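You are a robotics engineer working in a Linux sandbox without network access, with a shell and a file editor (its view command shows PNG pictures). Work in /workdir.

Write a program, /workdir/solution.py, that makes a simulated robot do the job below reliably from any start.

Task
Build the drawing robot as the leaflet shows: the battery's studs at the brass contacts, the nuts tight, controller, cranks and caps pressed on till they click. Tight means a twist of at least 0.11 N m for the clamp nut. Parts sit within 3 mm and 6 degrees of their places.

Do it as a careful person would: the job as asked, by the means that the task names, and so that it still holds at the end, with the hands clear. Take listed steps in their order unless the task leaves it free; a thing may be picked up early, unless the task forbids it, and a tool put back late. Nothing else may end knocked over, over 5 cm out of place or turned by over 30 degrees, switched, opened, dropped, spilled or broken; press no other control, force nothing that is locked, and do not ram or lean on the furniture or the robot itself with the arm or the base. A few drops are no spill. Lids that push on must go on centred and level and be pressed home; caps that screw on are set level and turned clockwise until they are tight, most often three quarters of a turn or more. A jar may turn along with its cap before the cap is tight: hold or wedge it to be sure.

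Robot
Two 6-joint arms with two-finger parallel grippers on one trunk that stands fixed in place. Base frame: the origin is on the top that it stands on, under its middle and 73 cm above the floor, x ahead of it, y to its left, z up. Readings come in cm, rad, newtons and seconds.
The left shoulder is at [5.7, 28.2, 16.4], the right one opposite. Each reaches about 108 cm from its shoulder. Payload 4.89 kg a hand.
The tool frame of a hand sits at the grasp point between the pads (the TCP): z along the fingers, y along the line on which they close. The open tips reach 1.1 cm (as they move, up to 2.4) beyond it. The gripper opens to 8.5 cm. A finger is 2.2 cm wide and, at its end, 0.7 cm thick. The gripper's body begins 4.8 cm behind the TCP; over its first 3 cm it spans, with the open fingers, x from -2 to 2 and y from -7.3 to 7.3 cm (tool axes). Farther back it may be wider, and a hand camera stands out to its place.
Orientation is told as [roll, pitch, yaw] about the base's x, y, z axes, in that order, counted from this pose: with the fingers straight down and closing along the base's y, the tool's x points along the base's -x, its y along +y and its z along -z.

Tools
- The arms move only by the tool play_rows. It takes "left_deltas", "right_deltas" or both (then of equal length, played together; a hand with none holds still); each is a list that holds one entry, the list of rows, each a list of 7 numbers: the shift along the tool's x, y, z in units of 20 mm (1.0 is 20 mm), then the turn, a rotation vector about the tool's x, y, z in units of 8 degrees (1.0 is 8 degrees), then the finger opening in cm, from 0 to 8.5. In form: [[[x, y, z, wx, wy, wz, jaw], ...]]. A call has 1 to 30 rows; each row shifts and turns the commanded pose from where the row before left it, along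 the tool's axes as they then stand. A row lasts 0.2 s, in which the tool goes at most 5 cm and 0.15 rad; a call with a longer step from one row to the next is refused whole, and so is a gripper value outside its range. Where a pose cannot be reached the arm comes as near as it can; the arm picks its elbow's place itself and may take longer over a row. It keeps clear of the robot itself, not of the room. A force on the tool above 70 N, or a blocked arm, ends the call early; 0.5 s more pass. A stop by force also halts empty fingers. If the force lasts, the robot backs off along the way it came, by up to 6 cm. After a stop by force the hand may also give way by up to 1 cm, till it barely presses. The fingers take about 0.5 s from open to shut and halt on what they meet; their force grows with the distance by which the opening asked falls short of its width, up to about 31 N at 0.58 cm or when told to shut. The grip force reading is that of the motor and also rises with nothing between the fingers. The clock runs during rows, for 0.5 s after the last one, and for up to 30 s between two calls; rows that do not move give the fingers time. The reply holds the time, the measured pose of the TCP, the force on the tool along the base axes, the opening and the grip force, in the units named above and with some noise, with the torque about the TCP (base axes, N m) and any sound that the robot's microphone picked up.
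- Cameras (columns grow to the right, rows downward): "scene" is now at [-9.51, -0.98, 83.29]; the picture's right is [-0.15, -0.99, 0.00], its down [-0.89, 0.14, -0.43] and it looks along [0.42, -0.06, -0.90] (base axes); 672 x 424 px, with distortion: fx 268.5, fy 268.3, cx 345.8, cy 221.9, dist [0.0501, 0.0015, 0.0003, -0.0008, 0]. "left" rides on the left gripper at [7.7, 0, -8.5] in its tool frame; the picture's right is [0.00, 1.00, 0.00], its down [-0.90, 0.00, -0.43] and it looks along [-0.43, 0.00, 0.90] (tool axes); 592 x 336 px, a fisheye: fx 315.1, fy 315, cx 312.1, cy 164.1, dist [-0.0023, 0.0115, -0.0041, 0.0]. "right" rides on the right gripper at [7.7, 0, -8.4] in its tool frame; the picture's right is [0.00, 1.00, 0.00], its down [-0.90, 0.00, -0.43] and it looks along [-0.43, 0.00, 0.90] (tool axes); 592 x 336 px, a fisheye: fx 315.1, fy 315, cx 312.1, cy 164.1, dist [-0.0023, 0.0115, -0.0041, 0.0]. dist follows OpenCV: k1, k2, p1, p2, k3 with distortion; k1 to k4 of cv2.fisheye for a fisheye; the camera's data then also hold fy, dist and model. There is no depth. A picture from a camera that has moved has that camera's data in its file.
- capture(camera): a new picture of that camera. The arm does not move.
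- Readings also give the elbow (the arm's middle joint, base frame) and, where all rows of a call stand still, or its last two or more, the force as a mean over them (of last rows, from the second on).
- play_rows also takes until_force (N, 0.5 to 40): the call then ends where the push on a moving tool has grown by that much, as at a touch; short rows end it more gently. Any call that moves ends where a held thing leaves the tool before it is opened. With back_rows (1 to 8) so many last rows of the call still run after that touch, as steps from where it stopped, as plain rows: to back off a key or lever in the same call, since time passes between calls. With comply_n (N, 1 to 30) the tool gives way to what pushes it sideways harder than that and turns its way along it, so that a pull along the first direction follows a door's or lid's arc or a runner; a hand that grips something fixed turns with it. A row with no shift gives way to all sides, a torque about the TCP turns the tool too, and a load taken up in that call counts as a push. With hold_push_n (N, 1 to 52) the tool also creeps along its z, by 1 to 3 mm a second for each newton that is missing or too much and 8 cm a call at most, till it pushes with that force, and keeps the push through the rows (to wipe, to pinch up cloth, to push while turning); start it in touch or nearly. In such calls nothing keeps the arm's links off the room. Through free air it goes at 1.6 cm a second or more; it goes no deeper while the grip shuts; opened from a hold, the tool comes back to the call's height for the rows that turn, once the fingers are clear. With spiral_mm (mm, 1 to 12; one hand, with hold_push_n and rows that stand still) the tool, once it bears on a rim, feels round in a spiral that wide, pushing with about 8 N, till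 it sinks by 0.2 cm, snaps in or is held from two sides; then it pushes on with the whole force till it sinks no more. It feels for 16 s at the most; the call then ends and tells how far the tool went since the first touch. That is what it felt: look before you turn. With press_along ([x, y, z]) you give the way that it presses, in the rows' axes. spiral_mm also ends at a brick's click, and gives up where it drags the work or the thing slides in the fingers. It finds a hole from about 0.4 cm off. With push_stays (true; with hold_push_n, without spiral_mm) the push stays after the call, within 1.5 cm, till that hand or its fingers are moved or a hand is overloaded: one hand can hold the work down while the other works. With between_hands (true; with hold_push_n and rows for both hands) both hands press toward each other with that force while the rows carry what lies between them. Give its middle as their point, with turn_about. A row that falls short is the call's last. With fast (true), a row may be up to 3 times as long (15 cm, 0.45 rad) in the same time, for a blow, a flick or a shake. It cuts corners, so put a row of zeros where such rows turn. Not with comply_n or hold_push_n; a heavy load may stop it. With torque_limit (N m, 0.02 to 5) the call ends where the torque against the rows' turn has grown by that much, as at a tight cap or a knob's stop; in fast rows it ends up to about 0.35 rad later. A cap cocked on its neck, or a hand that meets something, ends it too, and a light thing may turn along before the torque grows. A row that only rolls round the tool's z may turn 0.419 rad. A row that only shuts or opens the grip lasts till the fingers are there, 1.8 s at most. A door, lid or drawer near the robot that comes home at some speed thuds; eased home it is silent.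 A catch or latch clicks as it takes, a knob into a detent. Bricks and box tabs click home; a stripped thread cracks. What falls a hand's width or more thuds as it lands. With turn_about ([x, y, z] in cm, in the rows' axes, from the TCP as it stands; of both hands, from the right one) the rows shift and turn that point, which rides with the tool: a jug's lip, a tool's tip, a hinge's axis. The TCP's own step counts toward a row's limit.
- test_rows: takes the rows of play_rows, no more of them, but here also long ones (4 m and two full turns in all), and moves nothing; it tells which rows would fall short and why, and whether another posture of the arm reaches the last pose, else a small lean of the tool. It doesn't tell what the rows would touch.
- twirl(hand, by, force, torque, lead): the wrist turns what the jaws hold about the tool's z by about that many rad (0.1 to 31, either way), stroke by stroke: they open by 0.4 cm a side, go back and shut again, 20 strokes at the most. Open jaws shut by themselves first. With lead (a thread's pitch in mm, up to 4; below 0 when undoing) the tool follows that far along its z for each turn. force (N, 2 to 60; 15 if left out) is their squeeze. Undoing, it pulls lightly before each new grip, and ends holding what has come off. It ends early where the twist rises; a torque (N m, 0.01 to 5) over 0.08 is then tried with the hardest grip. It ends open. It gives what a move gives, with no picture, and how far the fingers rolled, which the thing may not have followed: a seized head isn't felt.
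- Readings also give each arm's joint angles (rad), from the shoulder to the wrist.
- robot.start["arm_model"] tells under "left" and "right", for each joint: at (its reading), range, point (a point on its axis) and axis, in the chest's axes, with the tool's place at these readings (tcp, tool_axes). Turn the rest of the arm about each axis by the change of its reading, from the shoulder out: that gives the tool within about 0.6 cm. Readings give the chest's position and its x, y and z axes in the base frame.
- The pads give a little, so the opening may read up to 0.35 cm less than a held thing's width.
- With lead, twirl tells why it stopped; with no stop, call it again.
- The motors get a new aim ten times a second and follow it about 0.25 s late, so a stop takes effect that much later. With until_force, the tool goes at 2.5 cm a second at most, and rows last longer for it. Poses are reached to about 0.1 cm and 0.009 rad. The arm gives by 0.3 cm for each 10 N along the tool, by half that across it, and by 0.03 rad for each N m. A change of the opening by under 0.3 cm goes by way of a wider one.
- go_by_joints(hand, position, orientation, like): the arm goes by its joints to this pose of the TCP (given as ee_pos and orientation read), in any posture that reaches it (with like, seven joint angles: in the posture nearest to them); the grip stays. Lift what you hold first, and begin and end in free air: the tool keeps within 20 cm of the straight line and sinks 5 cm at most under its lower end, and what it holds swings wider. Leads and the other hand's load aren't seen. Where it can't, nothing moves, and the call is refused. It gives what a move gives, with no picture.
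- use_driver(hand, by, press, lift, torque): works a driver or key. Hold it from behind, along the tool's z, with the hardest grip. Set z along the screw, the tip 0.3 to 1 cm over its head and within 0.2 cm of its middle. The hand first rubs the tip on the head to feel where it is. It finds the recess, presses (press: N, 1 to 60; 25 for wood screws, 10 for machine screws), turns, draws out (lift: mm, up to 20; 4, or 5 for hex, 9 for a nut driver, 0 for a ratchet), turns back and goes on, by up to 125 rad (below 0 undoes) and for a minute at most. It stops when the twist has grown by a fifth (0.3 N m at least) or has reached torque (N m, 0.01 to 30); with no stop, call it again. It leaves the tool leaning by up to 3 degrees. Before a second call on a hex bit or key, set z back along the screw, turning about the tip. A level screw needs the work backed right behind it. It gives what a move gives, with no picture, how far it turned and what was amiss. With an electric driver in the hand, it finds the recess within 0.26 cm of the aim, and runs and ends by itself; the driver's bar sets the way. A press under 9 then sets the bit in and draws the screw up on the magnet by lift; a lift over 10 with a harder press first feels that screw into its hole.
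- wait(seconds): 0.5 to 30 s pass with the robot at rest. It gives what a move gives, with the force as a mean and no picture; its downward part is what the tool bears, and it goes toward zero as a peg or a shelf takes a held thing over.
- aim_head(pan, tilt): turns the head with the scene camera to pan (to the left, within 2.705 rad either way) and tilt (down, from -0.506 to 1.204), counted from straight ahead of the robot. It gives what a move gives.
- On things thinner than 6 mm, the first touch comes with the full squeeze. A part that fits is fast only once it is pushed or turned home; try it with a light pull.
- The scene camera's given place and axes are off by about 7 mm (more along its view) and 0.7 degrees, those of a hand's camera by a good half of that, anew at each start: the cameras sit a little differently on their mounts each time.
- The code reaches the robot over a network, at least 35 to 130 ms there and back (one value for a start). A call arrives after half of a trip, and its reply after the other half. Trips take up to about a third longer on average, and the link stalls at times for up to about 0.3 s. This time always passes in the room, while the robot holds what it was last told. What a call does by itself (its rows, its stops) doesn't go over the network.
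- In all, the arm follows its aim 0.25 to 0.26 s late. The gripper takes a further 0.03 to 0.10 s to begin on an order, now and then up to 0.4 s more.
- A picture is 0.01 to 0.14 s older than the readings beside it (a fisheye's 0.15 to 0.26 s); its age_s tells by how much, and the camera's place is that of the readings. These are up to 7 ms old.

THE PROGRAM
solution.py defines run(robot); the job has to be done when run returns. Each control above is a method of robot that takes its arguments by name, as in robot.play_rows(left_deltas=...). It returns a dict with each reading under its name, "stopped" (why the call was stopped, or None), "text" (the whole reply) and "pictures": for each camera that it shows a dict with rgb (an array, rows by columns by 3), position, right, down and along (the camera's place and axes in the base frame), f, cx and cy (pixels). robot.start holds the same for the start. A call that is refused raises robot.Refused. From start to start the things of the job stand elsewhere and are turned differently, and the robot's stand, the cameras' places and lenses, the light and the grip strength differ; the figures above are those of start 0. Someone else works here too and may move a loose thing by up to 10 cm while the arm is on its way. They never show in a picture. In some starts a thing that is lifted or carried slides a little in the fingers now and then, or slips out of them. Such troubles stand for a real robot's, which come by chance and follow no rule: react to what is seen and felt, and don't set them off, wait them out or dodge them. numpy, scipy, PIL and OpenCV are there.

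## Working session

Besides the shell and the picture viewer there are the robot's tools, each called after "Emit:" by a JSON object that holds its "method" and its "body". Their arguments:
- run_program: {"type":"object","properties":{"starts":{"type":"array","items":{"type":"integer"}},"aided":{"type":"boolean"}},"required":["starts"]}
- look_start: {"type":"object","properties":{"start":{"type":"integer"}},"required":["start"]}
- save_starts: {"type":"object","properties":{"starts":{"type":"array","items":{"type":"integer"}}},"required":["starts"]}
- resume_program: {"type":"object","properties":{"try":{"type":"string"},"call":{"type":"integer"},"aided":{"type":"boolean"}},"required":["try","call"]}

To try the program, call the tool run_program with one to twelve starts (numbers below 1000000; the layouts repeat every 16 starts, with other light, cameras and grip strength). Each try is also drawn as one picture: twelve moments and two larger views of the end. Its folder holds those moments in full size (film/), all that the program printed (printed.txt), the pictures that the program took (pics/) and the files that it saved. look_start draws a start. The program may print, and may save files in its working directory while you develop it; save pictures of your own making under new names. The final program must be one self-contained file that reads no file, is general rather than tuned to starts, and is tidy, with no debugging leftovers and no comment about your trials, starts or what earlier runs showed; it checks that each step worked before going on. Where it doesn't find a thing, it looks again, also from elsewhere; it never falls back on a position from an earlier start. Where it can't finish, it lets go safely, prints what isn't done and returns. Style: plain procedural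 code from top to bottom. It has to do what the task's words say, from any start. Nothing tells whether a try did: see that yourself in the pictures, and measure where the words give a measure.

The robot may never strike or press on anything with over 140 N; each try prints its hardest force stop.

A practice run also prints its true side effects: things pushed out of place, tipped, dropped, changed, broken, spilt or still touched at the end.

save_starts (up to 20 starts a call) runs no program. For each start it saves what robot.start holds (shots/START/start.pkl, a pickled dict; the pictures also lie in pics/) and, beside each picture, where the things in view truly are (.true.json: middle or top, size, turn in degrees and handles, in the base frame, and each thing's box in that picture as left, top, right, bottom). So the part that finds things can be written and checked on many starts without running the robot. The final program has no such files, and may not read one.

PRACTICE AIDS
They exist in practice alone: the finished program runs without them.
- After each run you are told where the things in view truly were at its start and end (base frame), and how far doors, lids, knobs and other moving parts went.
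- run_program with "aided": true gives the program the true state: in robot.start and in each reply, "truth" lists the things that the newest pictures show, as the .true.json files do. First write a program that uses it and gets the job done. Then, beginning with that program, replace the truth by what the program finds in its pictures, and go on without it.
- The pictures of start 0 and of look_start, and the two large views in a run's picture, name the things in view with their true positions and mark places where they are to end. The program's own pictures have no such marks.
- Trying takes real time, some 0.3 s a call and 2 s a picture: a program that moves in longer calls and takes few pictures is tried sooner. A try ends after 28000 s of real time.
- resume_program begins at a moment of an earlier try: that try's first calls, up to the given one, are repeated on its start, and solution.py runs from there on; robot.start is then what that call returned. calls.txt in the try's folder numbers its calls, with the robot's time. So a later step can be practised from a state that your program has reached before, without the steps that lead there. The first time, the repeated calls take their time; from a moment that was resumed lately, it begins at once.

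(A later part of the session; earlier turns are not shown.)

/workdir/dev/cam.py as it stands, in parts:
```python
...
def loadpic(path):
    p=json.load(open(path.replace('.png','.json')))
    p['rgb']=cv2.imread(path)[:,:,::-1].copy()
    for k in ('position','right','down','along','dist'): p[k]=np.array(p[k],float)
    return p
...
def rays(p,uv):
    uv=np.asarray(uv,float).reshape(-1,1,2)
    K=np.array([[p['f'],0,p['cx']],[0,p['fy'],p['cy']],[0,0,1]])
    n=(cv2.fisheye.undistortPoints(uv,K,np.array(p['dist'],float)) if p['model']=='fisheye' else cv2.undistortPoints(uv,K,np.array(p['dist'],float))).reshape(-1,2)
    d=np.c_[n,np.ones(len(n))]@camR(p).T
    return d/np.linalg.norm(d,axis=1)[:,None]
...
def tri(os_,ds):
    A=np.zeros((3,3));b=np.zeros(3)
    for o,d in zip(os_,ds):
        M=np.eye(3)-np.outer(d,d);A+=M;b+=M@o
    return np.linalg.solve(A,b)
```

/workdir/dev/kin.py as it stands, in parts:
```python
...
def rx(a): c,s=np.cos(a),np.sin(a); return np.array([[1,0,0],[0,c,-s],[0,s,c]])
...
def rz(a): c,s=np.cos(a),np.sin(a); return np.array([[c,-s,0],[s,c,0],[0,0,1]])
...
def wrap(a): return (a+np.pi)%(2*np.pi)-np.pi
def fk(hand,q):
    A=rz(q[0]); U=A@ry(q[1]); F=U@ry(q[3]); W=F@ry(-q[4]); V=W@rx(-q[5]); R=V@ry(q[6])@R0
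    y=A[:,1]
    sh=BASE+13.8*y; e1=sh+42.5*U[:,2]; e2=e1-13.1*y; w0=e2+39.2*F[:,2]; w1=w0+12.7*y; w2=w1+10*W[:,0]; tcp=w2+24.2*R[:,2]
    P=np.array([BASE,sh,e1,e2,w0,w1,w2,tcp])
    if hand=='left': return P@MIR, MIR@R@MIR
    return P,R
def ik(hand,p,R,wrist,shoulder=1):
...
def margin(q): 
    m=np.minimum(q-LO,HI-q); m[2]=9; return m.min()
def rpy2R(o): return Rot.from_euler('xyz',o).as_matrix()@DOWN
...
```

View /tmp/a.png

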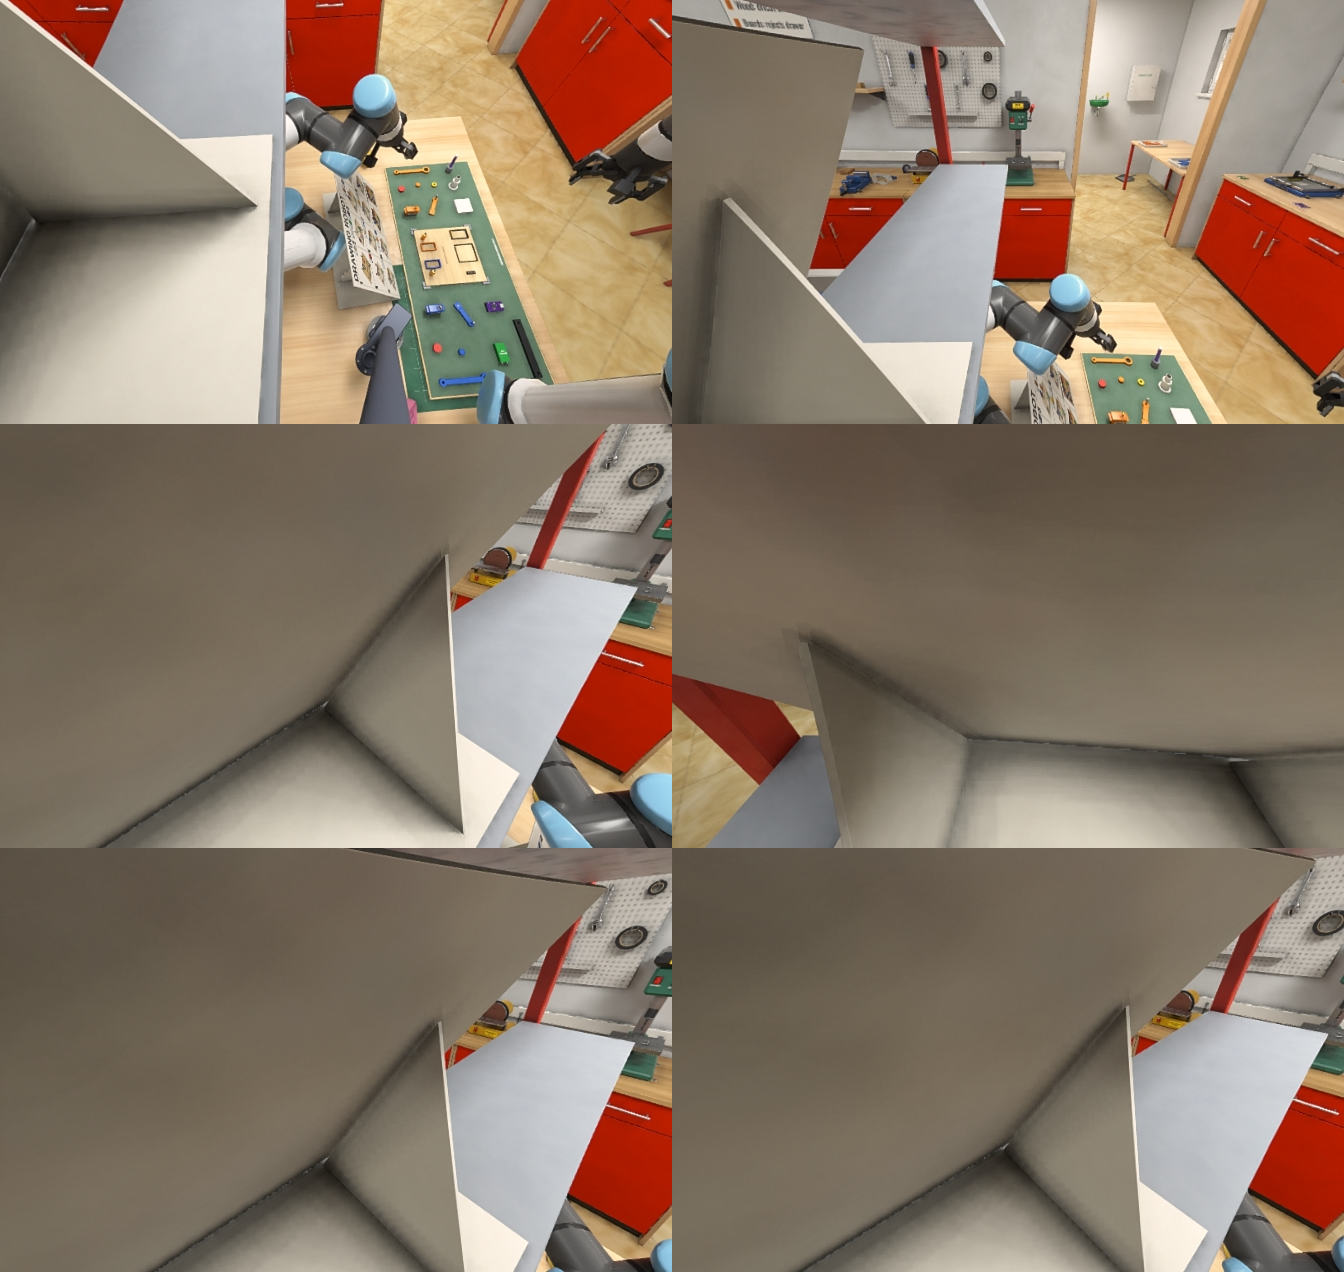

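```bash
cd /workdir/dev && cat > t5.py <<'EOF'
from cam import *
from kin import rz
import glob
np.set_printoptions(precision=2,suppress=True,linewidth=160)
L={'A':((26.5,4.6,0),45),'B':((33.57,11.67,0),45),'C':((30.75,-8.85,0),135)}
def ray(f,l,uv):
    p=loadpic(f); d=rays(p,uv)[0]; R=rz(np.radians(L[l][1]))
    return R.T@(p['position']-L[l][0]),R.T@d
fs=sorted(glob.glob('/workdir/runs/005_start3/pics/0*_right.png'))[1:]
def T(obs):
    r=[ray(fs[i],'B',(591-u,335-v)) for i,u,v in obs]; return tri([a for a,b in r],[b for a,b in r])
BR=T([(9,533,241),(10,443,253),(11,320,260)]);BL=T([(8,120,296),(9,15,272)]);print(BR,BL)
a=T([(0,274,58),(1,107,66)]);b=T([(1,275,53),(2,244,55),(0,440,68)]);print(a,b)
n=np.cross(BR-BL,b-BL);n/=np.linalg.norm(n);print(n)
o,d=ray(fs[1],'B',(591-270,335-9));print(o+d*((BL-o)@n)/(d@n))
# shelf
P='/workdir/runs/006_start%d/pics/%03d_scene.png'
r=[ray(P%(0,4),'A',(1007-672,166)),ray(P%(0,6),'A',(636,590-424)),ray(P%(0,10),'A',(634,1043-848))];print(tri([a for a,b in r],[b for a,b in r]))
for f,l,uvs in [(P%(0,2),'A',[(284,5),(283,130),(280,420)]),(P%(0,4),'A',[(1007-672,166),(978-672,420)]),('/workdir/shots/8/pics/000_scene.png','A',[(25,0),(243,423)]),('/workdir/shots/0/pics/000_scene.png','A',[(0,230),(200,423)]),('/workdir/shots/1/pics/000_scene.png','C',[(671,222),(537,423)])]:
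    for uv in uvs:
        o,d=ray(f,l,uv); print(o,d,'v at z=75,70,65,60,55', np.array([o[1]+d[1]*(z-o[2])/d[2] for z in (75,70,65,60,55)]))
EOF
python3 t5.py
```

```text
[24.86 11.68  0.01] [-16.96   7.66   0.62]
[-7.21 22.18 23.89] [ 2.81 22.62 23.83]
[ 0.09 -0.87  0.48]
[ 2.57 24.02 26.4 ]
[78.68 32.59 57.23]
[-26.52  26.22  83.46] [ 0.9   0.1  -0.42] v at z=75,70,65,60,55 [28.17 29.32 30.47 31.63 32.78]
[-26.52  26.22  83.46] [ 0.72  0.15 -0.68] v at z=75,70,65,60,55 [28.13 29.26 30.39 31.52 32.65]
[-26.52  26.22  83.46] [-0.13  0.2  -0.97] v at z=75,70,65,60,55 [27.97 29.01 30.05 31.08 32.12]
[-23.26  26.93  88.58] [ 0.95  0.05 -0.3 ] v at z=75,70,65,60,55 [29.29 30.16 31.02 31.89 32.76]
[-23.26  26.93  88.58] [ 0.42  0.12 -0.9 ] v at z=75,70,65,60,55 [28.76 29.44 30.12 30.79 31.47]
[-28.33  22.94  83.36] [ 0.93  0.12 -0.35] v at z=75,70,65,60,55 [25.78 27.48 29.18 30.88 32.58]
[-28.33  22.94  83.36] [ 0.01  0.36 -0.93] v at z=75,70,65,60,55 [26.15 28.07 29.99 31.91 33.83]
[-29.41  21.52  83.29] [ 0.77  0.25 -0.59] v at z=75,70,65,60,55 [24.99 27.08 29.18 31.27 33.37]
[-29.41  21.52  83.29] [ 0.22  0.36 -0.91] v at z=75,70,65,60,55 [24.85 26.86 28.87 30.89 32.9 ]
[34.37 22.45 83.6 ] [-0.69  0.29 -0.66] v at z=75,70,65,60,55 [26.3  28.54 30.77 33.01 35.25]
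[34.37 22.45 83.6 ] [-0.24  0.36 -0.9 ] v at z=75,70,65,60,55 [25.9  27.9  29.91 31.91 33.91]
```

```bash
cd /workdir/dev && cat > coll.py <<'EOF'
def seg(a,b,r,n):
    return [np.r_[a+(b-a)*t,r] for t in np.linspace(0,1,n)]
def spheres(hand,q,jaw=8.5):
    P,R=fk(hand,q); base,sh,e1,e2,w0,w1,w2,tcp=P
    y=(sh-base)/13.8; x2=(w2-w1)/10; z=R[:,2]
    arm=seg(base,sh+2*y,6.2,3)+seg(sh,e1,5.2,8)+seg(e1+2*y,e2,6,3)+seg(e2,w0,4.2,9)+seg(w0-1*y,w1,4.3,3)+seg(w1-1*x2,w2,4.3,3)
    hd=seg(w2-2*z,w2+15*z,4.3,5)+[np.r_[tcp+R@np.array(p),r] for p,r in (((7.7,0,-9.5),3),((0,jaw/2+1.3,-4.5),2.3),((0,-jaw/2-1.3,-4.5),2.3),((0,jaw/2+.4,0),1.3),((0,-jaw/2-.4,0),1.3))]
    return np.array(arm+hd)
def boxdist(X,c,R,h):
    d=np.abs((X-c)@R)-h
    return np.linalg.norm(np.maximum(d,0),axis=1)+np.minimum(d.max(1),0)
LR=rz(np.radians(5.5))@rx(np.radians(-28.7))
def room_clear(S_,O,K):
    X=(S_[:,:3]-O)@K
    a=boxdist(X,np.array([3.3,16.9,13.2]),LR,np.array([21.2,0.5,15.2]))-S_[:,3]
    b=boxdist(X,np.array([0,55,61.]),np.eye(3),np.array([100,24,4.]))-S_[:,3]
    return a,b
def arm_clear(A,B):
    return (np.linalg.norm(A[:,None,:3]-B[None,:,:3],axis=2)-A[:,None,3]-B[None,:,3]).min()
EOF
cat > t6.py <<'EOF'
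from kin import *
import pickle,os
exec(open('coll.py').read())
np.set_printoptions(precision=2,suppress=True,linewidth=160)
L={'A':((26.5,4.6,0),45),'B':((33.57,11.67,0),45),'C':((30.75,-8.85,0),135)}
def lay(s): return 'C' if s%16==1 else 'B' if s%16 in (3,7,9,11,13) else 'A'
O,K=np.array(L['B'][0]),rz(np.pi/4)
for q in ([-0.62,-0.792,0.0,2.101,1.487,1.44,-0.611],[0.131,-0.909,0.0,2.222,2.238,1.677,0.075]):
    a,b=room_clear(spheres('left',np.array(q)),O,K);print(a.min(),a.argmin(),b.min(),b.argmin())
park=np.array([0.02,-0.67,0,2.42,2.5,2.7,0.0])
for s in sorted(int(x) for x in os.listdir('../shots')):
    d=pickle.load(open(f'../shots/{s}/start.pkl','rb')); l=lay(s); O,K=np.array(L[l][0]),rz(np.radians(L[l][1]))
    h='right' if l=='C' else 'left'; q=np.array(d[h+'_joint angles'])
    r=[room_clear(spheres(h,q+(park-q)*t),O,K) for t in np.linspace(0,1,9)]
    print(s,l,q,np.array([min(a[-10:].min(),9) for a,b in r]),np.array([min(a.min(),9) for a,b in r]).min().round(1),np.array([min(b.min(),9) for a,b in r]).min().round(1))
EOF
python3 t6.py
```

```text
-0.5206869495310746 2 -3.6985767656972426 23
5.5245301977088 2 -0.3608775875854837 27
0 A [ 0.02 -0.67  0.    2.42  2.25  1.58  0.02] [6.7  5.97 5.38 5.09 5.22 5.85 6.95 8.41 9.  ] 3.4 1.2
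1 C [ 0.02 -0.67  0.    2.4   2.22  1.58  0.02] [4.89 4.11 3.73 3.91 4.68 5.95 7.56 9.   9.  ] 3.0 1.3
2 A [ 0.02 -0.67  0.    2.4   2.22  1.58  0.02] [7.11 6.38 5.81 5.52 5.62 6.18 7.17 8.53 9.  ] 3.4 1.3
3 B [ 0.02 -0.67  0.    2.4   2.22  1.58  0.02] [6.29 5.61 5.12 4.96 5.23 5.96 7.11 8.58 9.  ] 4.3 1.3
4 A [ 0.02 -0.67  0.    2.4   2.22  1.58  0.02] [7.11 6.38 5.81 5.52 5.62 6.18 7.17 8.53 9.  ] 3.4 1.3
5 A [ 0.02 -0.67  0.    2.4   2.22  1.58  0.02] [7.11 6.38 5.81 5.52 5.62 6.18 7.17 8.53 9.  ] 3.4 1.3
6 A [ 0.02 -0.67  0.    2.4   2.22  1.58  0.02] [7.11 6.38 5.81 5.52 5.62 6.18 7.17 8.53 9.  ] 3.4 1.3
7 B [ 0.22 -0.48  0.    2.14  1.66  1.57  0.22] [9.   8.91 8.16 7.61 7.31 7.36 7.87 8.86 9.  ] 4.3 -3.1
8 A [ 0.02 -0.67  0.    2.4   2.22  1.58  0.02] [7.11 6.38 5.81 5.52 5.62 6.18 7.17 8.53 9.  ] 3.4 1.3
9 B [ 0.02 -0.67  0.    2.4   2.22  1.58  0.02] [6.29 5.61 5.12 4.96 5.23 5.96 7.11 8.58 9.  ] 4.3 1.3
10 A [ 0.02 -0.67  0.    2.4   2.22  1.58  0.02] [7.11 6.38 5.81 5.52 5.62 6.18 7.17 8.53 9.  ] 3.4 1.3
11 B [ 0.23 -0.45  0.    2.22  1.77  1.57  0.23] [7.74 7.27 6.64 6.14 5.92 6.15 6.99 8.41 9.  ] 4.3 -3.7
12 A [ 0.02 -0.67  0.    2.42  2.26  1.58  0.02] [6.63 5.91 5.32 5.02 5.16 5.8  6.91 8.4  9.  ] 3.4 1.2
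13 B [ 0.25 -0.57  0.    2.36  2.29  1.57  0.25] [9.   8.84 7.91 7.02 6.41 6.35 7.01 8.37 9.  ] 4.3 -1.2
14 A [ 0.25 -0.57  0.    2.36  2.29  1.57  0.25] [9.   9.   8.74 7.78 7.04 6.78 7.22 8.38 9.  ] 3.4 -1.2
15 A [ 0.02 -0.67  0.    2.4   2.22  1.58  0.02] [7.11 6.38 5.81 5.52 5.62 6.18 7.17 8.53 9.  ] 3.4 1.3
16 A [ 0.02 -0.67  0.    2.4   2.22  1.58  0.02] [7.11 6.38 5.81 5.52 5.62 6.18 7.17 8.53 9.  ] 3.4 1.3
17 C [ 0.02 -0.67  0.    2.4   2.22  1.58  0.02] [4.89 4.11 3.73 3.91 4.68 5.95 7.56 9.   9.  ] 3.0 1.3
18 A [ 0.02 -0.67  0.    2.4   2.22  1.58  0.02] [7.11 6.38 5.81 5.52 5.62 6.18 7.17 8.53 9.  ] 3.4 1.3
19 B [ 0.23 -0.47  0.    2.06  1.58  1.57  0.23] [9.   9.   9.   9.   8.83 8.55 8.67 9.   9.  ] 4.3 -3.2
33 C [ 0.02 -0.67  0.    2.4   2.22  1.58  0.02] [4.89 4.11 3.73 3.91 4.68 5.95 7.56 9.   9.  ] 3.0 1.3
49 C [ 0.02 -0.67  0.    2.4   2.22  1.58  0.02] [4.89 4.11 3.73 3.91 4.68 5.95 7.56 9.   9.  ] 3.0 1.3
100 A [ 0.02 -0.67  0.    2.4   2.22  1.58  0.02] [7.11 6.38 5.81 5.52 5.62 6.18 7.17 8.53 9.  ] 3.4 1.3
101 A [ 0.02 -0.67  0.    2.4   2.22  1.58  0.02] [7.11 6.38 5.81 5.52 5.62 6.18 7.17 8.53 9.  ] 3.4 1.3
257 C [ 0.02 -0.67  0.    2.4   2.22  1.58  0.02] [4.89 4.11 3.73 3.91 4.68 5.95 7.56 9.   9.  ] 3.0 1.3
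1001 B [ 0.02 -0.67  0.    2.4   2.22  1.58  0.02] [6.29 5.61 5.12 4.96 5.23 5.96 7.11 8.58 9.  ] 4.3 1.3
5003 B [ 0.25 -0.45  0.    2.07  1.62  1.57  0.25] [9.   9.   9.   9.   8.64 8.34 8.48 9.   9.  ] 4.3 -3.7
77777 C [ 0.02 -0.67  0.    2.4   2.22  1.58  0.02] [4.89 4.11 3.73 3.91 4.68 5.95 7.56 9.   9.  ] 3.0 1.3
```

```bash
cd /workdir/dev && sed -i 's/np.array(\[0,55,61.\]),np.eye(3),np.array(\[100,24,4.\])/np.array([0,55,63.]),np.eye(3),np.array([100,24,3.])/' coll.py && cat > base1.py <<'EOF'
import time
np.set_printoptions(precision=3,suppress=True,linewidth=200)
S={}
def pose(r,h): return np.array(r[h+'_ee_pos'],float), rpy2R(r[h+'_orientation'])
def begin(robot):
    S['robot']=robot; S['r']=r=robot.start; S['cmd']={h:pose(r,h) for h in ('left','right')}; S['jaw']={h:min(8.5,max(0,r[h+'_opening'])) for h in ('left','right')}
def joints(h): return np.array(S['r'][h+'_joint angles'])
def to_rows(h,poses,jaws):
    p,R=S['cmd'][h]; rows=[]
    for (p1,R1),j in zip(poses,jaws):
        rows.append([float(x) for x in np.r_[R.T@(p1-p)/2,Rot.from_matrix(R.T@R1).as_rotvec()/np.radians(8),j]]); p,R=p1,R1
    return rows
def play(h,poses,jaw=None,quiet=False,**kw):
    jaw=S['jaw'][h] if jaw is None else jaw
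    jaws=list(np.broadcast_to(jaw,len(poses)))
    for i in range(0,len(poses),30):
        r=S['robot'].play_rows(**{h+'_deltas':[to_rows(h,poses[i:i+30],jaws[i:i+30])]},**kw); S['r']=r; S['jaw'][h]=jaws[i:i+30][-1]
        S['cmd'][h]=poses[i:i+30][-1]
        pm,Rm=pose(r,h)
        if not quiet: print('%.1f'%r['time_s'],h,'n',len(poses),'cmd',S['cmd'][h][0],'err',pm-S['cmd'][h][0],Rot.from_matrix(Rm@S['cmd'][h][1].T).as_rotvec(),'F',r[h+'_contact_force'],'jaw',r[h+'_opening'],r[h+'_grip_force'],r['stopped'] or '')
        if r['stopped']: S['cmd'][h]=pm,Rm; break
    return r
def line(p0,R0_,p1,R1,way=0,step=4.8,turn=0.145):
    D=R1@R0_.T; qd=Rot.from_matrix(D).as_quat(); tw=wrap(2*np.arctan2(qd[2],qd[3]))
    sw=Rot.from_matrix(rz(-tw)@D).as_rotvec()
    if way: tw-=np.sign(tw)*2*np.pi
    n=int(max(1,np.ceil(np.linalg.norm(p1-p0)/step),np.ceil(np.hypot(tw,np.linalg.norm(sw))/turn)))
    return [(p0+(p1-p0)*t,rz(tw*t)@Rot.from_rotvec(sw*t).as_matrix()@R0_) for t in np.arange(1,n+1)/n]
def other(h): return 'left' if h=='right' else 'right'
def pose_ok(h,p,R):
    q=ik(h,p,R,1)
    if q is None or margin(q)<0.06 or q[3]<0.2 or not 0.4<q[5]<2.7: return None
    sp=spheres(h,q); a,b=room_clear(sp,S['O'],S['K'])
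    if min(a.min(),b.min())<1.5 or arm_clear(sp,spheres(other(h),joints(other(h))))<2.5: return None
    if arm_clear(sp[:11],sp[-14:])<0.5: return None
    return q
def path_ok(h,poses):
    q0=joints(h)
    for p,R in poses:
        q=pose_ok(h,p,R)
        if q is None or np.abs(q-q0).max()>0.8: return False
        q0=q
    return True
def travel(h,p,R,zsafe=None,jaw=None,extra=[]):
    p0,R0_=S['cmd'][h]; p=np.array(p,float)
    for way in (0,1):
        if zsafe is None: poses=line(p0,R0_,p,R,way)
        else:
            a=np.r_[p0[:2],max(p0[2],zsafe)]; b=np.r_[p[:2],max(p[2],zsafe)]
            poses=(line(p0,R0_,a,R0_) if a[2]>p0[2] else [])+line(a,R0_,b,R,way)+(line(b,R,p,R) if b[2]>p[2] else [])
        if path_ok(h,poses): return play(h,poses+extra,jaw)
    print('NO PATH',p)
def joint_path(h,q1):
    q0=joints(h)
    for n in range(2,80):
        ps=[(P[-1],R) for P,R in (fk(h,q0+(q1-q0)*t) for t in np.arange(0,n+1)/n)]
        if all(np.linalg.norm(a[0]-b[0])<4.6 and Rot.from_matrix(a[1].T@b[1]).magnitude()<0.14 for a,b in zip(ps,ps[1:])): return ps[1:]
PARK=np.array([0.02,-0.68,0,2.42,2.5,2.7,0.0])
CAMP=np.array([7.7,0,-8.5]); CAMR=np.array([[0,1,0],[-0.9033,0,-0.429],[-0.429,0,0.9033]]).T
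def cam_pose(pos,along,down):
    a=np.array(along,float);a/=np.linalg.norm(a);d=np.array(down,float);d-=a*(a@d);d/=np.linalg.norm(d)
    R=np.array([np.cross(d,a),d,a]).T@CAMR.T
    u,s,vt=np.linalg.svd(R);R=u@vt
    return np.array(pos)-R@CAMP,R
def kit_from_truth(truth):
    t={x['name']:x for x in truth}
    a,b=np.array(t['blue servo']['centre']),np.array(t['orange servo']['centre'])
    S['O']=np.r_[(a+b)[:2]/2,0]; S['K']=rz(np.radians(t['blue servo']['yaw']))
import json
LOG=[]
def shot(h,tag):
    r=S['robot'].capture(camera=h); p=r['pictures'][h]
    LOG.append(dict(tag=tag,cam=h,pos=list(map(float,p['position'])),reading={k:v for k,v in S['r'].items() if k not in ('pictures','text','truth')},cmd=[S['cmd'][h][0].tolist(),S['cmd'][h][1].tolist()] if h!='scene' else None))
    json.dump(LOG,open('log.json','w'))
    return p
EOF
cat > e3.py <<'EOF'
PARTS={'bservo':(-16.55,0,3.3,5.8),'blink':(-34.5,-4,1.4,2),'oservo':(16.55,0,3.3,5.8),'olink':(34.5,-4,1.4,2),'bar':(-28,-23,1.4,2),'spacer':(27.5,-11,1.4,2),'tile':(17.5,-19,1.5,2),'carriage':(26.5,-18,3.9,7),'pen':(33.5,-18,5.6,10.5),'battery':(-29,-15.5,1.8,3),'ctrl':(-17,-18,1.7,3),'bnut':(-26.5,1.5,1.6,2.5),'onut':(26.5,1.5,1.6,2.5),'bcrank':(-18.3,-8.5,2.3,4),'ocrank':(18.3,-8.5,2.8,5),'bcap':(-28,-5,1.6,2.3),'ocap':(28,-5,1.6,2.3),
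 'postL':(-6,-1,4,8),'postR':(6,-1,4,8),'header':(-7,-15,2,3),'holder':(7,-14,2,3),'frames':(0,-2,2,3)}
def hand_clear(p,R):
    pts=np.array([[x,y,z] for x in (-1.2,1.2) for y,z in ((4.2,1.2),(5.2,1.2),(7.3,-3),(-4.2,1.2),(-5.2,1.2),(-7.3,-3))]+[[9.5,y,-7] for y in (-2,0,2)]+[[6,y,-6] for y in (-2,0,2)]+[[0,0,-4.8]])
    X=(p+pts@R.T-S['O'])@S['K']
    if X[:,2].min()<4.2: return False
    for n,(u,v,zc,top) in PARTS.items():
        if ((np.hypot(X[:,0]-u,X[:,1]-v)<(3.5 if n in('pen','carriage','postL','postR') else 5))&(X[:,2]<top+1.2)).any(): return False
    return True
def run(robot):
    begin(robot); kit_from_truth(robot.start['truth']); O,K=S['O'],S['K']
    h='right' if K[0,0]>0 else 'left'
    play(other(h),joint_path(other(h),PARK))
    shot('scene','parked')
    far=np.linalg.norm(O[:2]-[6,-42 if h=='right' else 42])
    blue=(h=='left') or far>55
    names=['bar','battery','ctrl','bcrank','bcap','blink','bnut','bservo'] if (blue and h=='right') else ['tile','carriage','pen','spacer','ocrank','ocap','olink','onut','oservo'] if h=='right' else ['header','holder','postR','frames','postL']
    c0=np.arctan2(*(O[:2]-[6,-42 if h=='right' else 42])[::-1])
    k=0
    views=[]
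    if h=='left':
        for az in (-140,-70,0,70,140): views.append(('plate',np.array([0,-9,1.5]),az,72,24))
    for n in names:
        azs=[(-135,42),(-90,88),(-45,42),(0,65),(45,42),(135,42)] if h=='left' else [(-135,42),(-45,42),(0,88),(45,42),(135,42)]
        if k%2: azs=azs[::-1]
        k+=1
        for az,el in azs: views.append((n,np.array(PARTS[n][:3]),az,el,11))
    for i,(n,c,az,el,d0) in enumerate(views):
        a=np.radians(az)+c0+np.radians(-20 if h=='right' else 20); e=np.radians(el)
        al=np.array([np.cos(a)*np.cos(e),np.sin(a)*np.cos(e),-np.sin(e)]); dn=np.array([np.cos(a),np.sin(a),0.01])
        for d in np.arange(d0,30,0.5):
            p,R=cam_pose(O+K@c-al*d,al,dn)
            if hand_clear(p,R) and pose_ok(h,p,R) is not None: break
        else: print('skip',n,az); continue
        up=np.array([0,0,1.])
        mode=i%4
        extra=[[],[(p,R)],[(p+up*0.07,R),(p,R)],[(p+up*0.07,R),(p,R),(p,R)]][mode]
        if mode==0: extra=[(p,R)]*2
        print(n,az,el,d,'mode',mode)
        if travel(h,p,R,zsafe=14 if n in ('pen','carriage','spacer','tile','olink') else 11,extra=extra): shot(h,f'{n} {az} {el}')
EOF
cat kin.py coll.py base1.py e3.py > ../solution.py
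```

```text
(no output)
```

Emit:
{"method": "run_program", "body": {"starts": [0,1,3], "aided": true}}

```text
start 0: the program ran to its end; ended at 138 s after 80 calls; force stops 0; side effects: none; picture: runs/007_start0/film.png
truly, at the start (base frame, cm): blue servo middle [14.8, -7.1, 3.3], turned 45.0 degrees; blue link middle [4.9, -22.6, 1.4], turned -45.0 degrees; orange servo middle [38.2, 16.3, 3.3], turned 45.0 degrees; orange link middle [53.7, 26.2, 1.4], turned -45.0 degrees; servo bar middle [23.0, -31.5, 1.4], turned 45.0 degrees; elbow spacer middle [53.7, 16.3, 1.4], turned 45.0 degrees; drawing tile middle [52.3, 3.5, 1.5], turned 45.0 degrees; pen carriage middle [58.0, 10.6, 3.9], turned 45.0 degrees; plotter pen middle [62.9, 15.6, 5.6], turned 45.0 degrees; block battery middle [17.0, -26.9, 1.8], turned 135.0 degrees; plotter controller middle [27.2, -20.2, 1.7], turned 45.0 degrees; clamp nut middle [6.7, -13.1, 1.6], turned 45.0 degrees; clamp nut middle [44.2, 24.4, 1.6], turned 45.0 degrees; blue crank middle [19.6, -14.4, 2.3], turned 45.0 degrees; orange crank middle [45.5, 11.5, 2.8], turned 45.0 degrees; blue elbow cap middle [10.3, -18.7, 1.6], turned 45.0 degrees
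truly, at the end (base frame, cm): blue servo middle [14.8, -7.1, 3.3], turned 45.0 degrees; blue link middle [4.9, -22.6, 1.4], turned -45.0 degrees; orange servo middle [38.2, 16.3, 3.3], turned 45.0 degrees; orange link middle [53.7, 26.2, 1.4], turned -45.0 degrees; servo bar middle [23.0, -31.5, 1.4], turned 45.0 degrees; elbow spacer middle [53.7, 16.3, 1.4], turned 45.0 degrees; drawing tile middle [52.3, 3.5, 1.5], turned 45.0 degrees; pen carriage middle [58.0, 10.6, 3.9], turned 45.0 degrees; plotter pen middle [62.9, 15.6, 5.6], turned 45.0 degrees; block battery middle [17.0, -26.9, 1.8], turned 135.0 degrees; plotter controller middle [27.2, -20.2, 1.7], turned 45.0 degrees; clamp nut middle [6.7, -13.1, 1.6], turned 45.0 degrees; clamp nut middle [44.2, 24.4, 1.6], turned 45.0 degrees; blue crank middle [19.6, -14.4, 2.3], turned 45.0 degrees; orange crank middle [45.5, 11.5, 2.8], turned 45.0 degrees; blue elbow cap middle [10.3, -18.7, 1.6], turned 45.0 degrees
.004] F [-0.1, -0.2, 0.1] jaw 8.52 0.1 
ocap 135 42 14.0 mode 1
85.8 right n 7 cmd [49.864 20.864  6.079] err [-0.144  0.116 -0.059] [-0.002  0.001 -0.004] F [0.9, -0.1, -0.6] jaw 8.52 0.1 
ocap 45 42 14.0 mode 2
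89.8 right n 17 cmd [49.835 20.834  6.079] err [-0.065  0.036 -0.009] [-0.     0.002  0.002] F [-0.2, 0.3, -0.7] jaw 8.52 0.0 
ocap 0 88 15.5 mode 3
NO PATH [52.012 23.139  6.231]
ocap -45 42 14.0 mode 0
93.9 right n 17 cmd [49.805 20.863  6.079] err [-0.025  0.067  0.001] [ 0.002 -0.001 -0.   ] F [0.4, 0.2, 0.8] jaw 8.52 0.1 
ocap -135 42 14.0 mode 1
97.7 right n 16 cmd [49.834 20.893  6.079] err [ 0.016 -0.013 -0.169] [ 0.001  0.003 -0.   ] F [-0.4, -0.5, 0.3] jaw 8.52 0.0 
skip olink -135
olink -45 42 14.0 mode 3
102.0 right n 18 cmd [53.694 26.166  5.879] err [-0.024 -0.036  0.121] [ 0.003  0.    -0.002] F [-0.3, 0.4, -0.7] jaw 8.52 0.1 
skip olink 0
olink 45 42 14.0 mode 1
105.8 right n 16 cmd [53.724 26.138  5.879] err [-0.234  0.132  0.011] [-0.003 -0.002 -0.003] F [-0.5, 0.4, 1.1] jaw 8.52 0.0 
olink 135 42 14.0 mode 2
NO PATH [53.753 26.167  5.879]
onut 135 42 14.0 mode 3
110.1 right n 18 cmd [44.207 24.4    6.079] err [0.063 0.06  0.001] [ 0.002 -0.    -0.003] F [-0.6, -1.0, 0.6] jaw 8.52 0.1 
onut 45 42 14.0 mode 0
114.2 right n 17 cmd [44.178 24.37   6.079] err [0.042 0.03  0.031] [-0.001  0.002  0.   ] F [0.0, 0.0, -0.8] jaw 8.52 0.0 
onut 0 88 15.5 mode 1
NO PATH [46.355 26.674  6.231]
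onut -45 42 14.0 mode 2
118.2 right n 17 cmd [44.149 24.398  6.079] err [-0.199  0.032  0.011] [-0.     0.003  0.002] F [0.7, -0.4, 0.2] jaw 8.52 0.1 
onut -135 42 14.0 mode 3
122.5 right n 18 cmd [44.177 24.428  6.079] err [-0.057 -0.078  0.001] [ 0.003 -0.004  0.   ] F [-0.1, -1.0, -0.2] jaw 8.52 0.0 
oservo -135 42 15.5 mode 0
124.5 right n 7 cmd [38.178 17.446  8.783] err [-0.128  0.004  0.097] [ 0.001 -0.002 -0.   ] F [0.2, -0.4, -0.4] jaw 8.52 0.0 
oservo -45 42 15.5 mode 1
127.9 right n 14 cmd [37.059 16.278  8.783] err [-0.069 -0.018 -0.023] [-0.002  0.001 -0.002] F [0.1, 0.3, 0.6] jaw 8.52 0.0 
oservo 0 88 15.5 mode 2
130.9 right n 12 cmd [40.38  18.578  7.931] err [-0.04  -0.138 -0.111] [-0.002 -0.001  0.001] F [0.1, -0.5, -0.1] jaw 8.52 0.1 
oservo 45 42 15.5 mode 3
134.2 right n 13 cmd [38.228 15.159  8.783] err [-0.008 -0.129  0.027] [ 0.001 -0.002 -0.   ] F [0.1, 0.9, 0.1] jaw 8.52 0.0 
oservo 135 42 15.5 mode 0
137.8 right n 15 cmd [39.346 16.328  8.783] err [-0.106  0.042 -0.063] [ 0.    -0.001 -0.001] F [-0.2, 0.7, -0.3] jaw 8.52 0.1

start 1: the program ran to its end; ended at 121 s after 73 calls; force stops 0; side effects: none; picture: runs/007_start1/film.png
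truly, at the start (base frame, cm): blue servo middle [42.4, -20.5, 3.3], turned 135.0 degrees; blue link middle [58.0, -30.4, 1.4], turned 45.0 degrees; orange servo middle [19.1, 2.8, 3.3], turned 135.0 degrees; orange link middle [9.2, 18.4, 1.4], turned 45.0 degrees; servo bar middle [66.8, -12.4, 1.4], turned 135.0 degrees; elbow spacer middle [19.1, 18.4, 1.4], turned 135.0 degrees; drawing tile middle [31.8, 17.0, 1.5], turned 135.0 degrees; pen carriage middle [24.7, 22.6, 3.9], turned 135.0 degrees; plotter pen middle [19.8, 27.6, 5.6], turned 135.0 degrees; block battery middle [62.2, -18.4, 1.8], turned -135.0 degrees; plotter controller middle [55.5, -8.1, 1.7], turned 135.0 degrees; clamp nut middle [48.4, -28.6, 1.6], turned 135.0 degrees; clamp nut middle [11.0, 8.8, 1.6], turned 135.0 degrees; blue crank middle [49.8, -15.8, 2.3], turned 135.0 degrees; orange crank middle [23.8, 10.2, 2.8], turned 135.0 degrees; blue elbow cap middle [54.1, -25.1, 1.6], turned 135.0 degrees
truly, at the end (base frame, cm): blue servo middle [42.4, -20.5, 3.3], turned 135.0 degrees; blue link middle [58.0, -30.4, 1.4], turned 45.0 degrees; orange servo middle [19.1, 2.8, 3.3], turned 135.0 degrees; orange link middle [9.2, 18.4, 1.4], turned 45.0 degrees; servo bar middle [66.8, -12.4, 1.4], turned 135.0 degrees; elbow spacer middle [19.1, 18.4, 1.4], turned 135.0 degrees; drawing tile middle [31.8, 17.0, 1.5], turned 135.0 degrees; pen carriage middle [24.7, 22.6, 3.9], turned 135.0 degrees; plotter pen middle [19.8, 27.6, 5.6], turned 135.0 degrees; plotter controller middle [55.5, -8.1, 1.7], turned 135.0 degrees; clamp nut middle [48.4, -28.6, 1.6], turned 135.0 degrees; clamp nut middle [11.0, 8.8, 1.6], turned 135.0 degrees; blue crank middle [49.8, -15.8, 2.3],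 turned 135.0 degrees; orange crank middle [23.8, 10.2, 2.8], turned 135.0 degrees; orange elbow cap middle [14.5, 14.5, 1.6], turned 135.0 degrees; plotter base middle [37.1, -2.5, 4.0], turned 135.0 degrees
0.024  0.037  0.037] [0.002 0.    0.001] F [-0.2, -0.2, 1.1] jaw 8.51 0.0 
postR -45 42 11.0 mode 3
75.1 left n 14 cmd [27.251 -6.1    6.471] err [ 0.019  0.03  -0.031] [ 0.003  0.    -0.003] F [0.5, 0.6, -0.3] jaw 8.51 0.1 
postR 0 65 11.0 mode 0
78.2 left n 12 cmd [29.364 -5.98   5.415] err [ 0.076 -0.01   0.095] [-0.001 -0.001 -0.001] F [-0.5, 0.1, 0.2] jaw 8.51 0.2 
postR 45 42 11.0 mode 1
81.1 left n 11 cmd [29.414 -3.864  6.471] err [-0.254 -0.026  0.059] [-0.003 -0.004  0.003] F [0.1, 0.0, 0.1] jaw 8.51 0.2 
postR 135 42 12.5 mode 2
84.8 left n 15 cmd [27.196 -2.815  7.475] err [-0.006 -0.085  0.115] [-0.001 -0.003 -0.004] F [1.0, 0.6, 0.1] jaw 8.51 0.1 
frames 135 42 20.5 mode 3
87.1 left n 8 cmd [ 32.245 -12.295  10.828] err [ 0.005 -0.025  0.072] [-0.001 -0.003 -0.006] F [0.0, 0.3, 0.0] jaw 8.51 0.0 
frames 45 42 20.5 mode 0
90.8 left n 15 cmd [27.305 -7.517 10.828] err [-0.015 -0.023  0.052] [ 0.    -0.001 -0.001] F [0.3, 0.6, -0.5] jaw 8.51 0.1 
frames 0 65 13.5 mode 1
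93.7 left n 11 cmd [33.555 -8.781  5.681] err [-0.125  0.091  0.119] [-0.004 -0.002 -0.003] F [0.0, -0.2, 0.2] jaw 8.51 0.0 
frames -45 42 20.5 mode 2
96.8 left n 12 cmd [32.083 -2.577 10.828] err [0.007 0.057 0.022] [ 0.003 -0.006 -0.002] F [-0.2, 0.8, -0.2] jaw 8.51 0.1 
frames -90 88 20.0 mode 3
99.9 left n 12 cmd [30.084 -9.586 11.129] err [-0.054  0.066  0.001] [-0.001  0.004  0.001] F [0.0, -0.5, -0.8] jaw 8.51 0.1 
frames -135 42 20.5 mode 0
102.8 left n 11 cmd [37.023 -7.355 10.828] err [-0.053  0.045  0.032] [-0.002  0.002 -0.005] F [-0.2, -1.7, 0.1] jaw 8.51 0.0 
postL -135 42 11.0 mode 1
104.5 left n 5 cmd [ 33.5   -12.422   6.471] err [-0.19   0.052  0.089] [-0.     0.002 -0.004] F [0.1, 0.9, 0.1] jaw 8.51 0.2 
postL -90 88 13.0 mode 2
107.8 left n 13 cmd [ 33.45  -14.712   6.133] err [-0.14  -0.058  0.097] [-0.004  0.004 -0.001] F [-0.4, -0.1, -0.8] jaw 8.51 0.0 
postL -45 42 11.5 mode 3
111.2 left n 14 cmd [ 35.73  -14.214   6.806] err [-0.04   0.024  0.094] [-0.002  0.004 -0.   ] F [0.3, 0.0, -0.3] jaw 8.51 0.1 
postL 0 65 11.0 mode 0
114.3 left n 12 cmd [ 37.85  -14.465   5.415] err [-0.01   0.115  0.005] [ 0.001 -0.001 -0.004] F [0.1, -1.4, 0.2] jaw 8.51 0.0 
postL 45 42 12.5 mode 1
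117.2 left n 11 cmd [ 36.785 -12.367   7.475] err [-0.095  0.067  0.035] [-0.     0.001 -0.003] F [0.7, -0.2, 0.2] jaw 8.51 0.1 
postL 135 42 11.0 mode 2
120.9 left n 15 cmd [ 35.663 -10.186   6.471] err [ 0.047 -0.134 -0.061] [ 0.002 -0.002 -0.003] F [-0.2, -0.1, -0.6] jaw 8.51 0.2

start 3: the program ran to its end; ended at 126 s after 74 calls; force stops 0; side effects: none; picture: runs/007_start3/film.png
truly, at the start (base frame, cm): blue servo middle [21.9, 0.0, 3.3], turned 45.0 degrees; blue link middle [12.0, -15.5, 1.4], turned -45.0 degrees; orange servo middle [45.3, 23.3, 3.3], turned 45.0 degrees; orange link middle [60.8, 33.3, 1.4], turned -45.0 degrees; servo bar middle [30.1, -24.4, 1.4], turned 45.0 degrees; elbow spacer middle [60.8, 23.3, 1.4], turned 45.0 degrees; drawing tile middle [59.4, 10.6, 1.5], turned 45.0 degrees; pen carriage middle [65.1, 17.7, 3.9], turned 45.0 degrees; plotter pen middle [70.0, 22.6, 5.6], turned 45.0 degrees; block battery middle [24.0, -19.8, 1.8], turned 135.0 degrees; plotter controller middle [34.3, -13.1, 1.7], turned 45.0 degrees; clamp nut middle [13.8, -6.0, 1.6], turned 45.0 degrees; clamp nut middle [51.3, 31.5, 1.6], turned 45.0 degrees; blue crank middle [26.6, -7.3, 2.3], turned 45.0 degrees; orange crank middle [52.6, 18.6, 2.8], turned 45.0 degrees; blue elbow cap middle [17.3, -11.7, 1.6], turned 45.0 degrees
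truly, at the end (base frame, cm): blue servo middle [21.9, 0.0, 3.3], turned 45.0 degrees; blue link middle [12.0, -15.5, 1.4], turned -45.0 degrees; orange servo middle [45.3, 23.3, 3.3], turned 45.0 degrees; orange link middle [60.8, 33.3, 1.4], turned -45.0 degrees; servo bar middle [30.1, -24.4, 1.4], turned 45.0 degrees; elbow spacer middle [60.8, 23.3, 1.4], turned 45.0 degrees; drawing tile middle [59.4, 10.6, 1.5], turned 45.0 degrees; pen carriage middle [65.1, 17.7, 3.9], turned 45.0 degrees; plotter pen middle [70.0, 22.6, 5.6], turned 45.0 degrees; block battery middle [24.0, -19.8, 1.8], turned 135.0 degrees; plotter controller middle [34.3, -13.1, 1.7], turned 45.0 degrees; clamp nut middle [13.8, -6.0, 1.6], turned 45.0 degrees; clamp nut middle [51.3, 31.5, 1.6], turned 45.0 degrees; blue crank middle [26.6, -7.3, 2.3], turned 45.0 degrees; orange crank middle [52.6, 18.6, 2.8], turned 45.0 degrees; blue elbow cap middle [17.3, -11.7, 1.6], turned 45.0 degrees
] jaw 8.52 0.0 
bcap -45 42 14.0 mode 1
73.9 right n 16 cmd [ 17.307 -11.683   6.079] err [1.223 0.663 1.951] [-0.004  0.002 -0.094] F [0.4, -0.5, 0.0] jaw 8.52 0.0 
bcap 0 88 15.5 mode 2
77.2 right n 13 cmd [19.648 -9.546  6.231] err [1.672 0.406 1.769] [ 0.    -0.    -0.089] F [-0.6, 0.8, 0.8] jaw 8.52 0.1 
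bcap 45 42 16.5 mode 3
80.5 right n 13 cmd [ 17.263 -13.57    7.752] err [1.267 0.7   1.938] [-0.004 -0.002 -0.091] F [-0.7, -0.2, -0.4] jaw 8.52 0.0 
bcap 135 42 14.0 mode 0
84.3 right n 16 cmd [ 17.366 -11.686   6.079] err [1.374 0.616 1.901] [-0.    -0.    -0.094] F [0.2, -0.2, -0.3] jaw 8.52 0.0 
blink 135 42 14.0 mode 1
86.5 right n 7 cmd [ 12.062 -15.575   5.879] err [1.088 1.145 2.011] [-0.002 -0.    -0.093] F [-0.1, -0.1, -0.4] jaw 8.52 0.0 
skip blink 45
blink 0 88 15.5 mode 3
92.2 right n 25 cmd [ 14.345 -13.435   6.031] err [1.255 0.785 2.009] [ 0.002  0.004 -0.09 ] F [0.5, -0.5, 0.5] jaw 8.52 0.1 
blink -45 42 14.0 mode 0
95.7 right n 14 cmd [ 12.004 -15.572   5.879] err [1.076 1.112 1.901] [ 0.     0.003 -0.09 ] F [-1.6, 0.0, 0.9] jaw 8.52 0.1 
blink -135 42 14.0 mode 1
99.6 right n 16 cmd [ 12.034 -15.544   5.879] err [1.016 0.904 1.831] [-0.     0.003 -0.092] F [0.5, -0.8, -0.1] jaw 8.52 0.0 
skip bnut -135
bnut -45 42 14.0 mode 3
103.9 right n 18 cmd [13.772 -6.027  6.079] err [1.938 0.947 1.881] [ 0.002  0.001 -0.093] F [0.5, -0.8, -0.5] jaw 8.52 0.1 
bnut 0 88 15.5 mode 0
107.2 right n 13 cmd [16.113 -3.889  6.231] err [2.207 0.529 1.889] [-0.001 -0.003 -0.089] F [-0.2, 0.7, -0.5] jaw 8.52 0.1 
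bnut 45 42 14.0 mode 1
110.2 right n 12 cmd [13.8   -6.057  6.079] err [1.98  0.807 1.861] [-0.003  0.    -0.094] F [-0.2, 0.2, -1.6] jaw 8.52 0.1 
bnut 135 42 14.0 mode 2
114.3 right n 17 cmd [13.83  -6.029  6.079] err [1.89  0.829 1.921] [-0.002  0.001 -0.093] F [0.2, -0.5, 0.3] jaw 8.52 0.0 
bservo 135 42 15.5 mode 3
116.8 right n 9 cmd [23.04  -0.097  8.783] err [ 2.22  -0.023  1.847] [-0.002  0.001 -0.093] F [0.0, 0.6, -0.3] jaw 8.52 0.0 
bservo 45 42 15.5 mode 0
120.4 right n 15 cmd [21.853 -1.196  8.783] err [ 2.307 -0.044  1.907] [ 0.001 -0.002 -0.091] F [0.0, -0.1, 0.2] jaw 8.52 0.0 
bservo 0 88 15.5 mode 1
123.3 right n 11 cmd [24.209  2.086  7.931] err [ 2.591 -0.296  1.979] [-0.006  0.002 -0.09 ] F [0.2, -0.2, -1.1] jaw 8.52 0.1 
bservo -45 42 15.5 mode 2
126.4 right n 12 cmd [20.754 -0.008  8.783] err [2.366 0.228 1.937] [ 0.    0.   -0.09] F [1.0, -0.6, 0.2] jaw 8.52 0.0 
bservo -135 42 15.5 mode 3
NO PATH [21.942  1.09   8.783]
```

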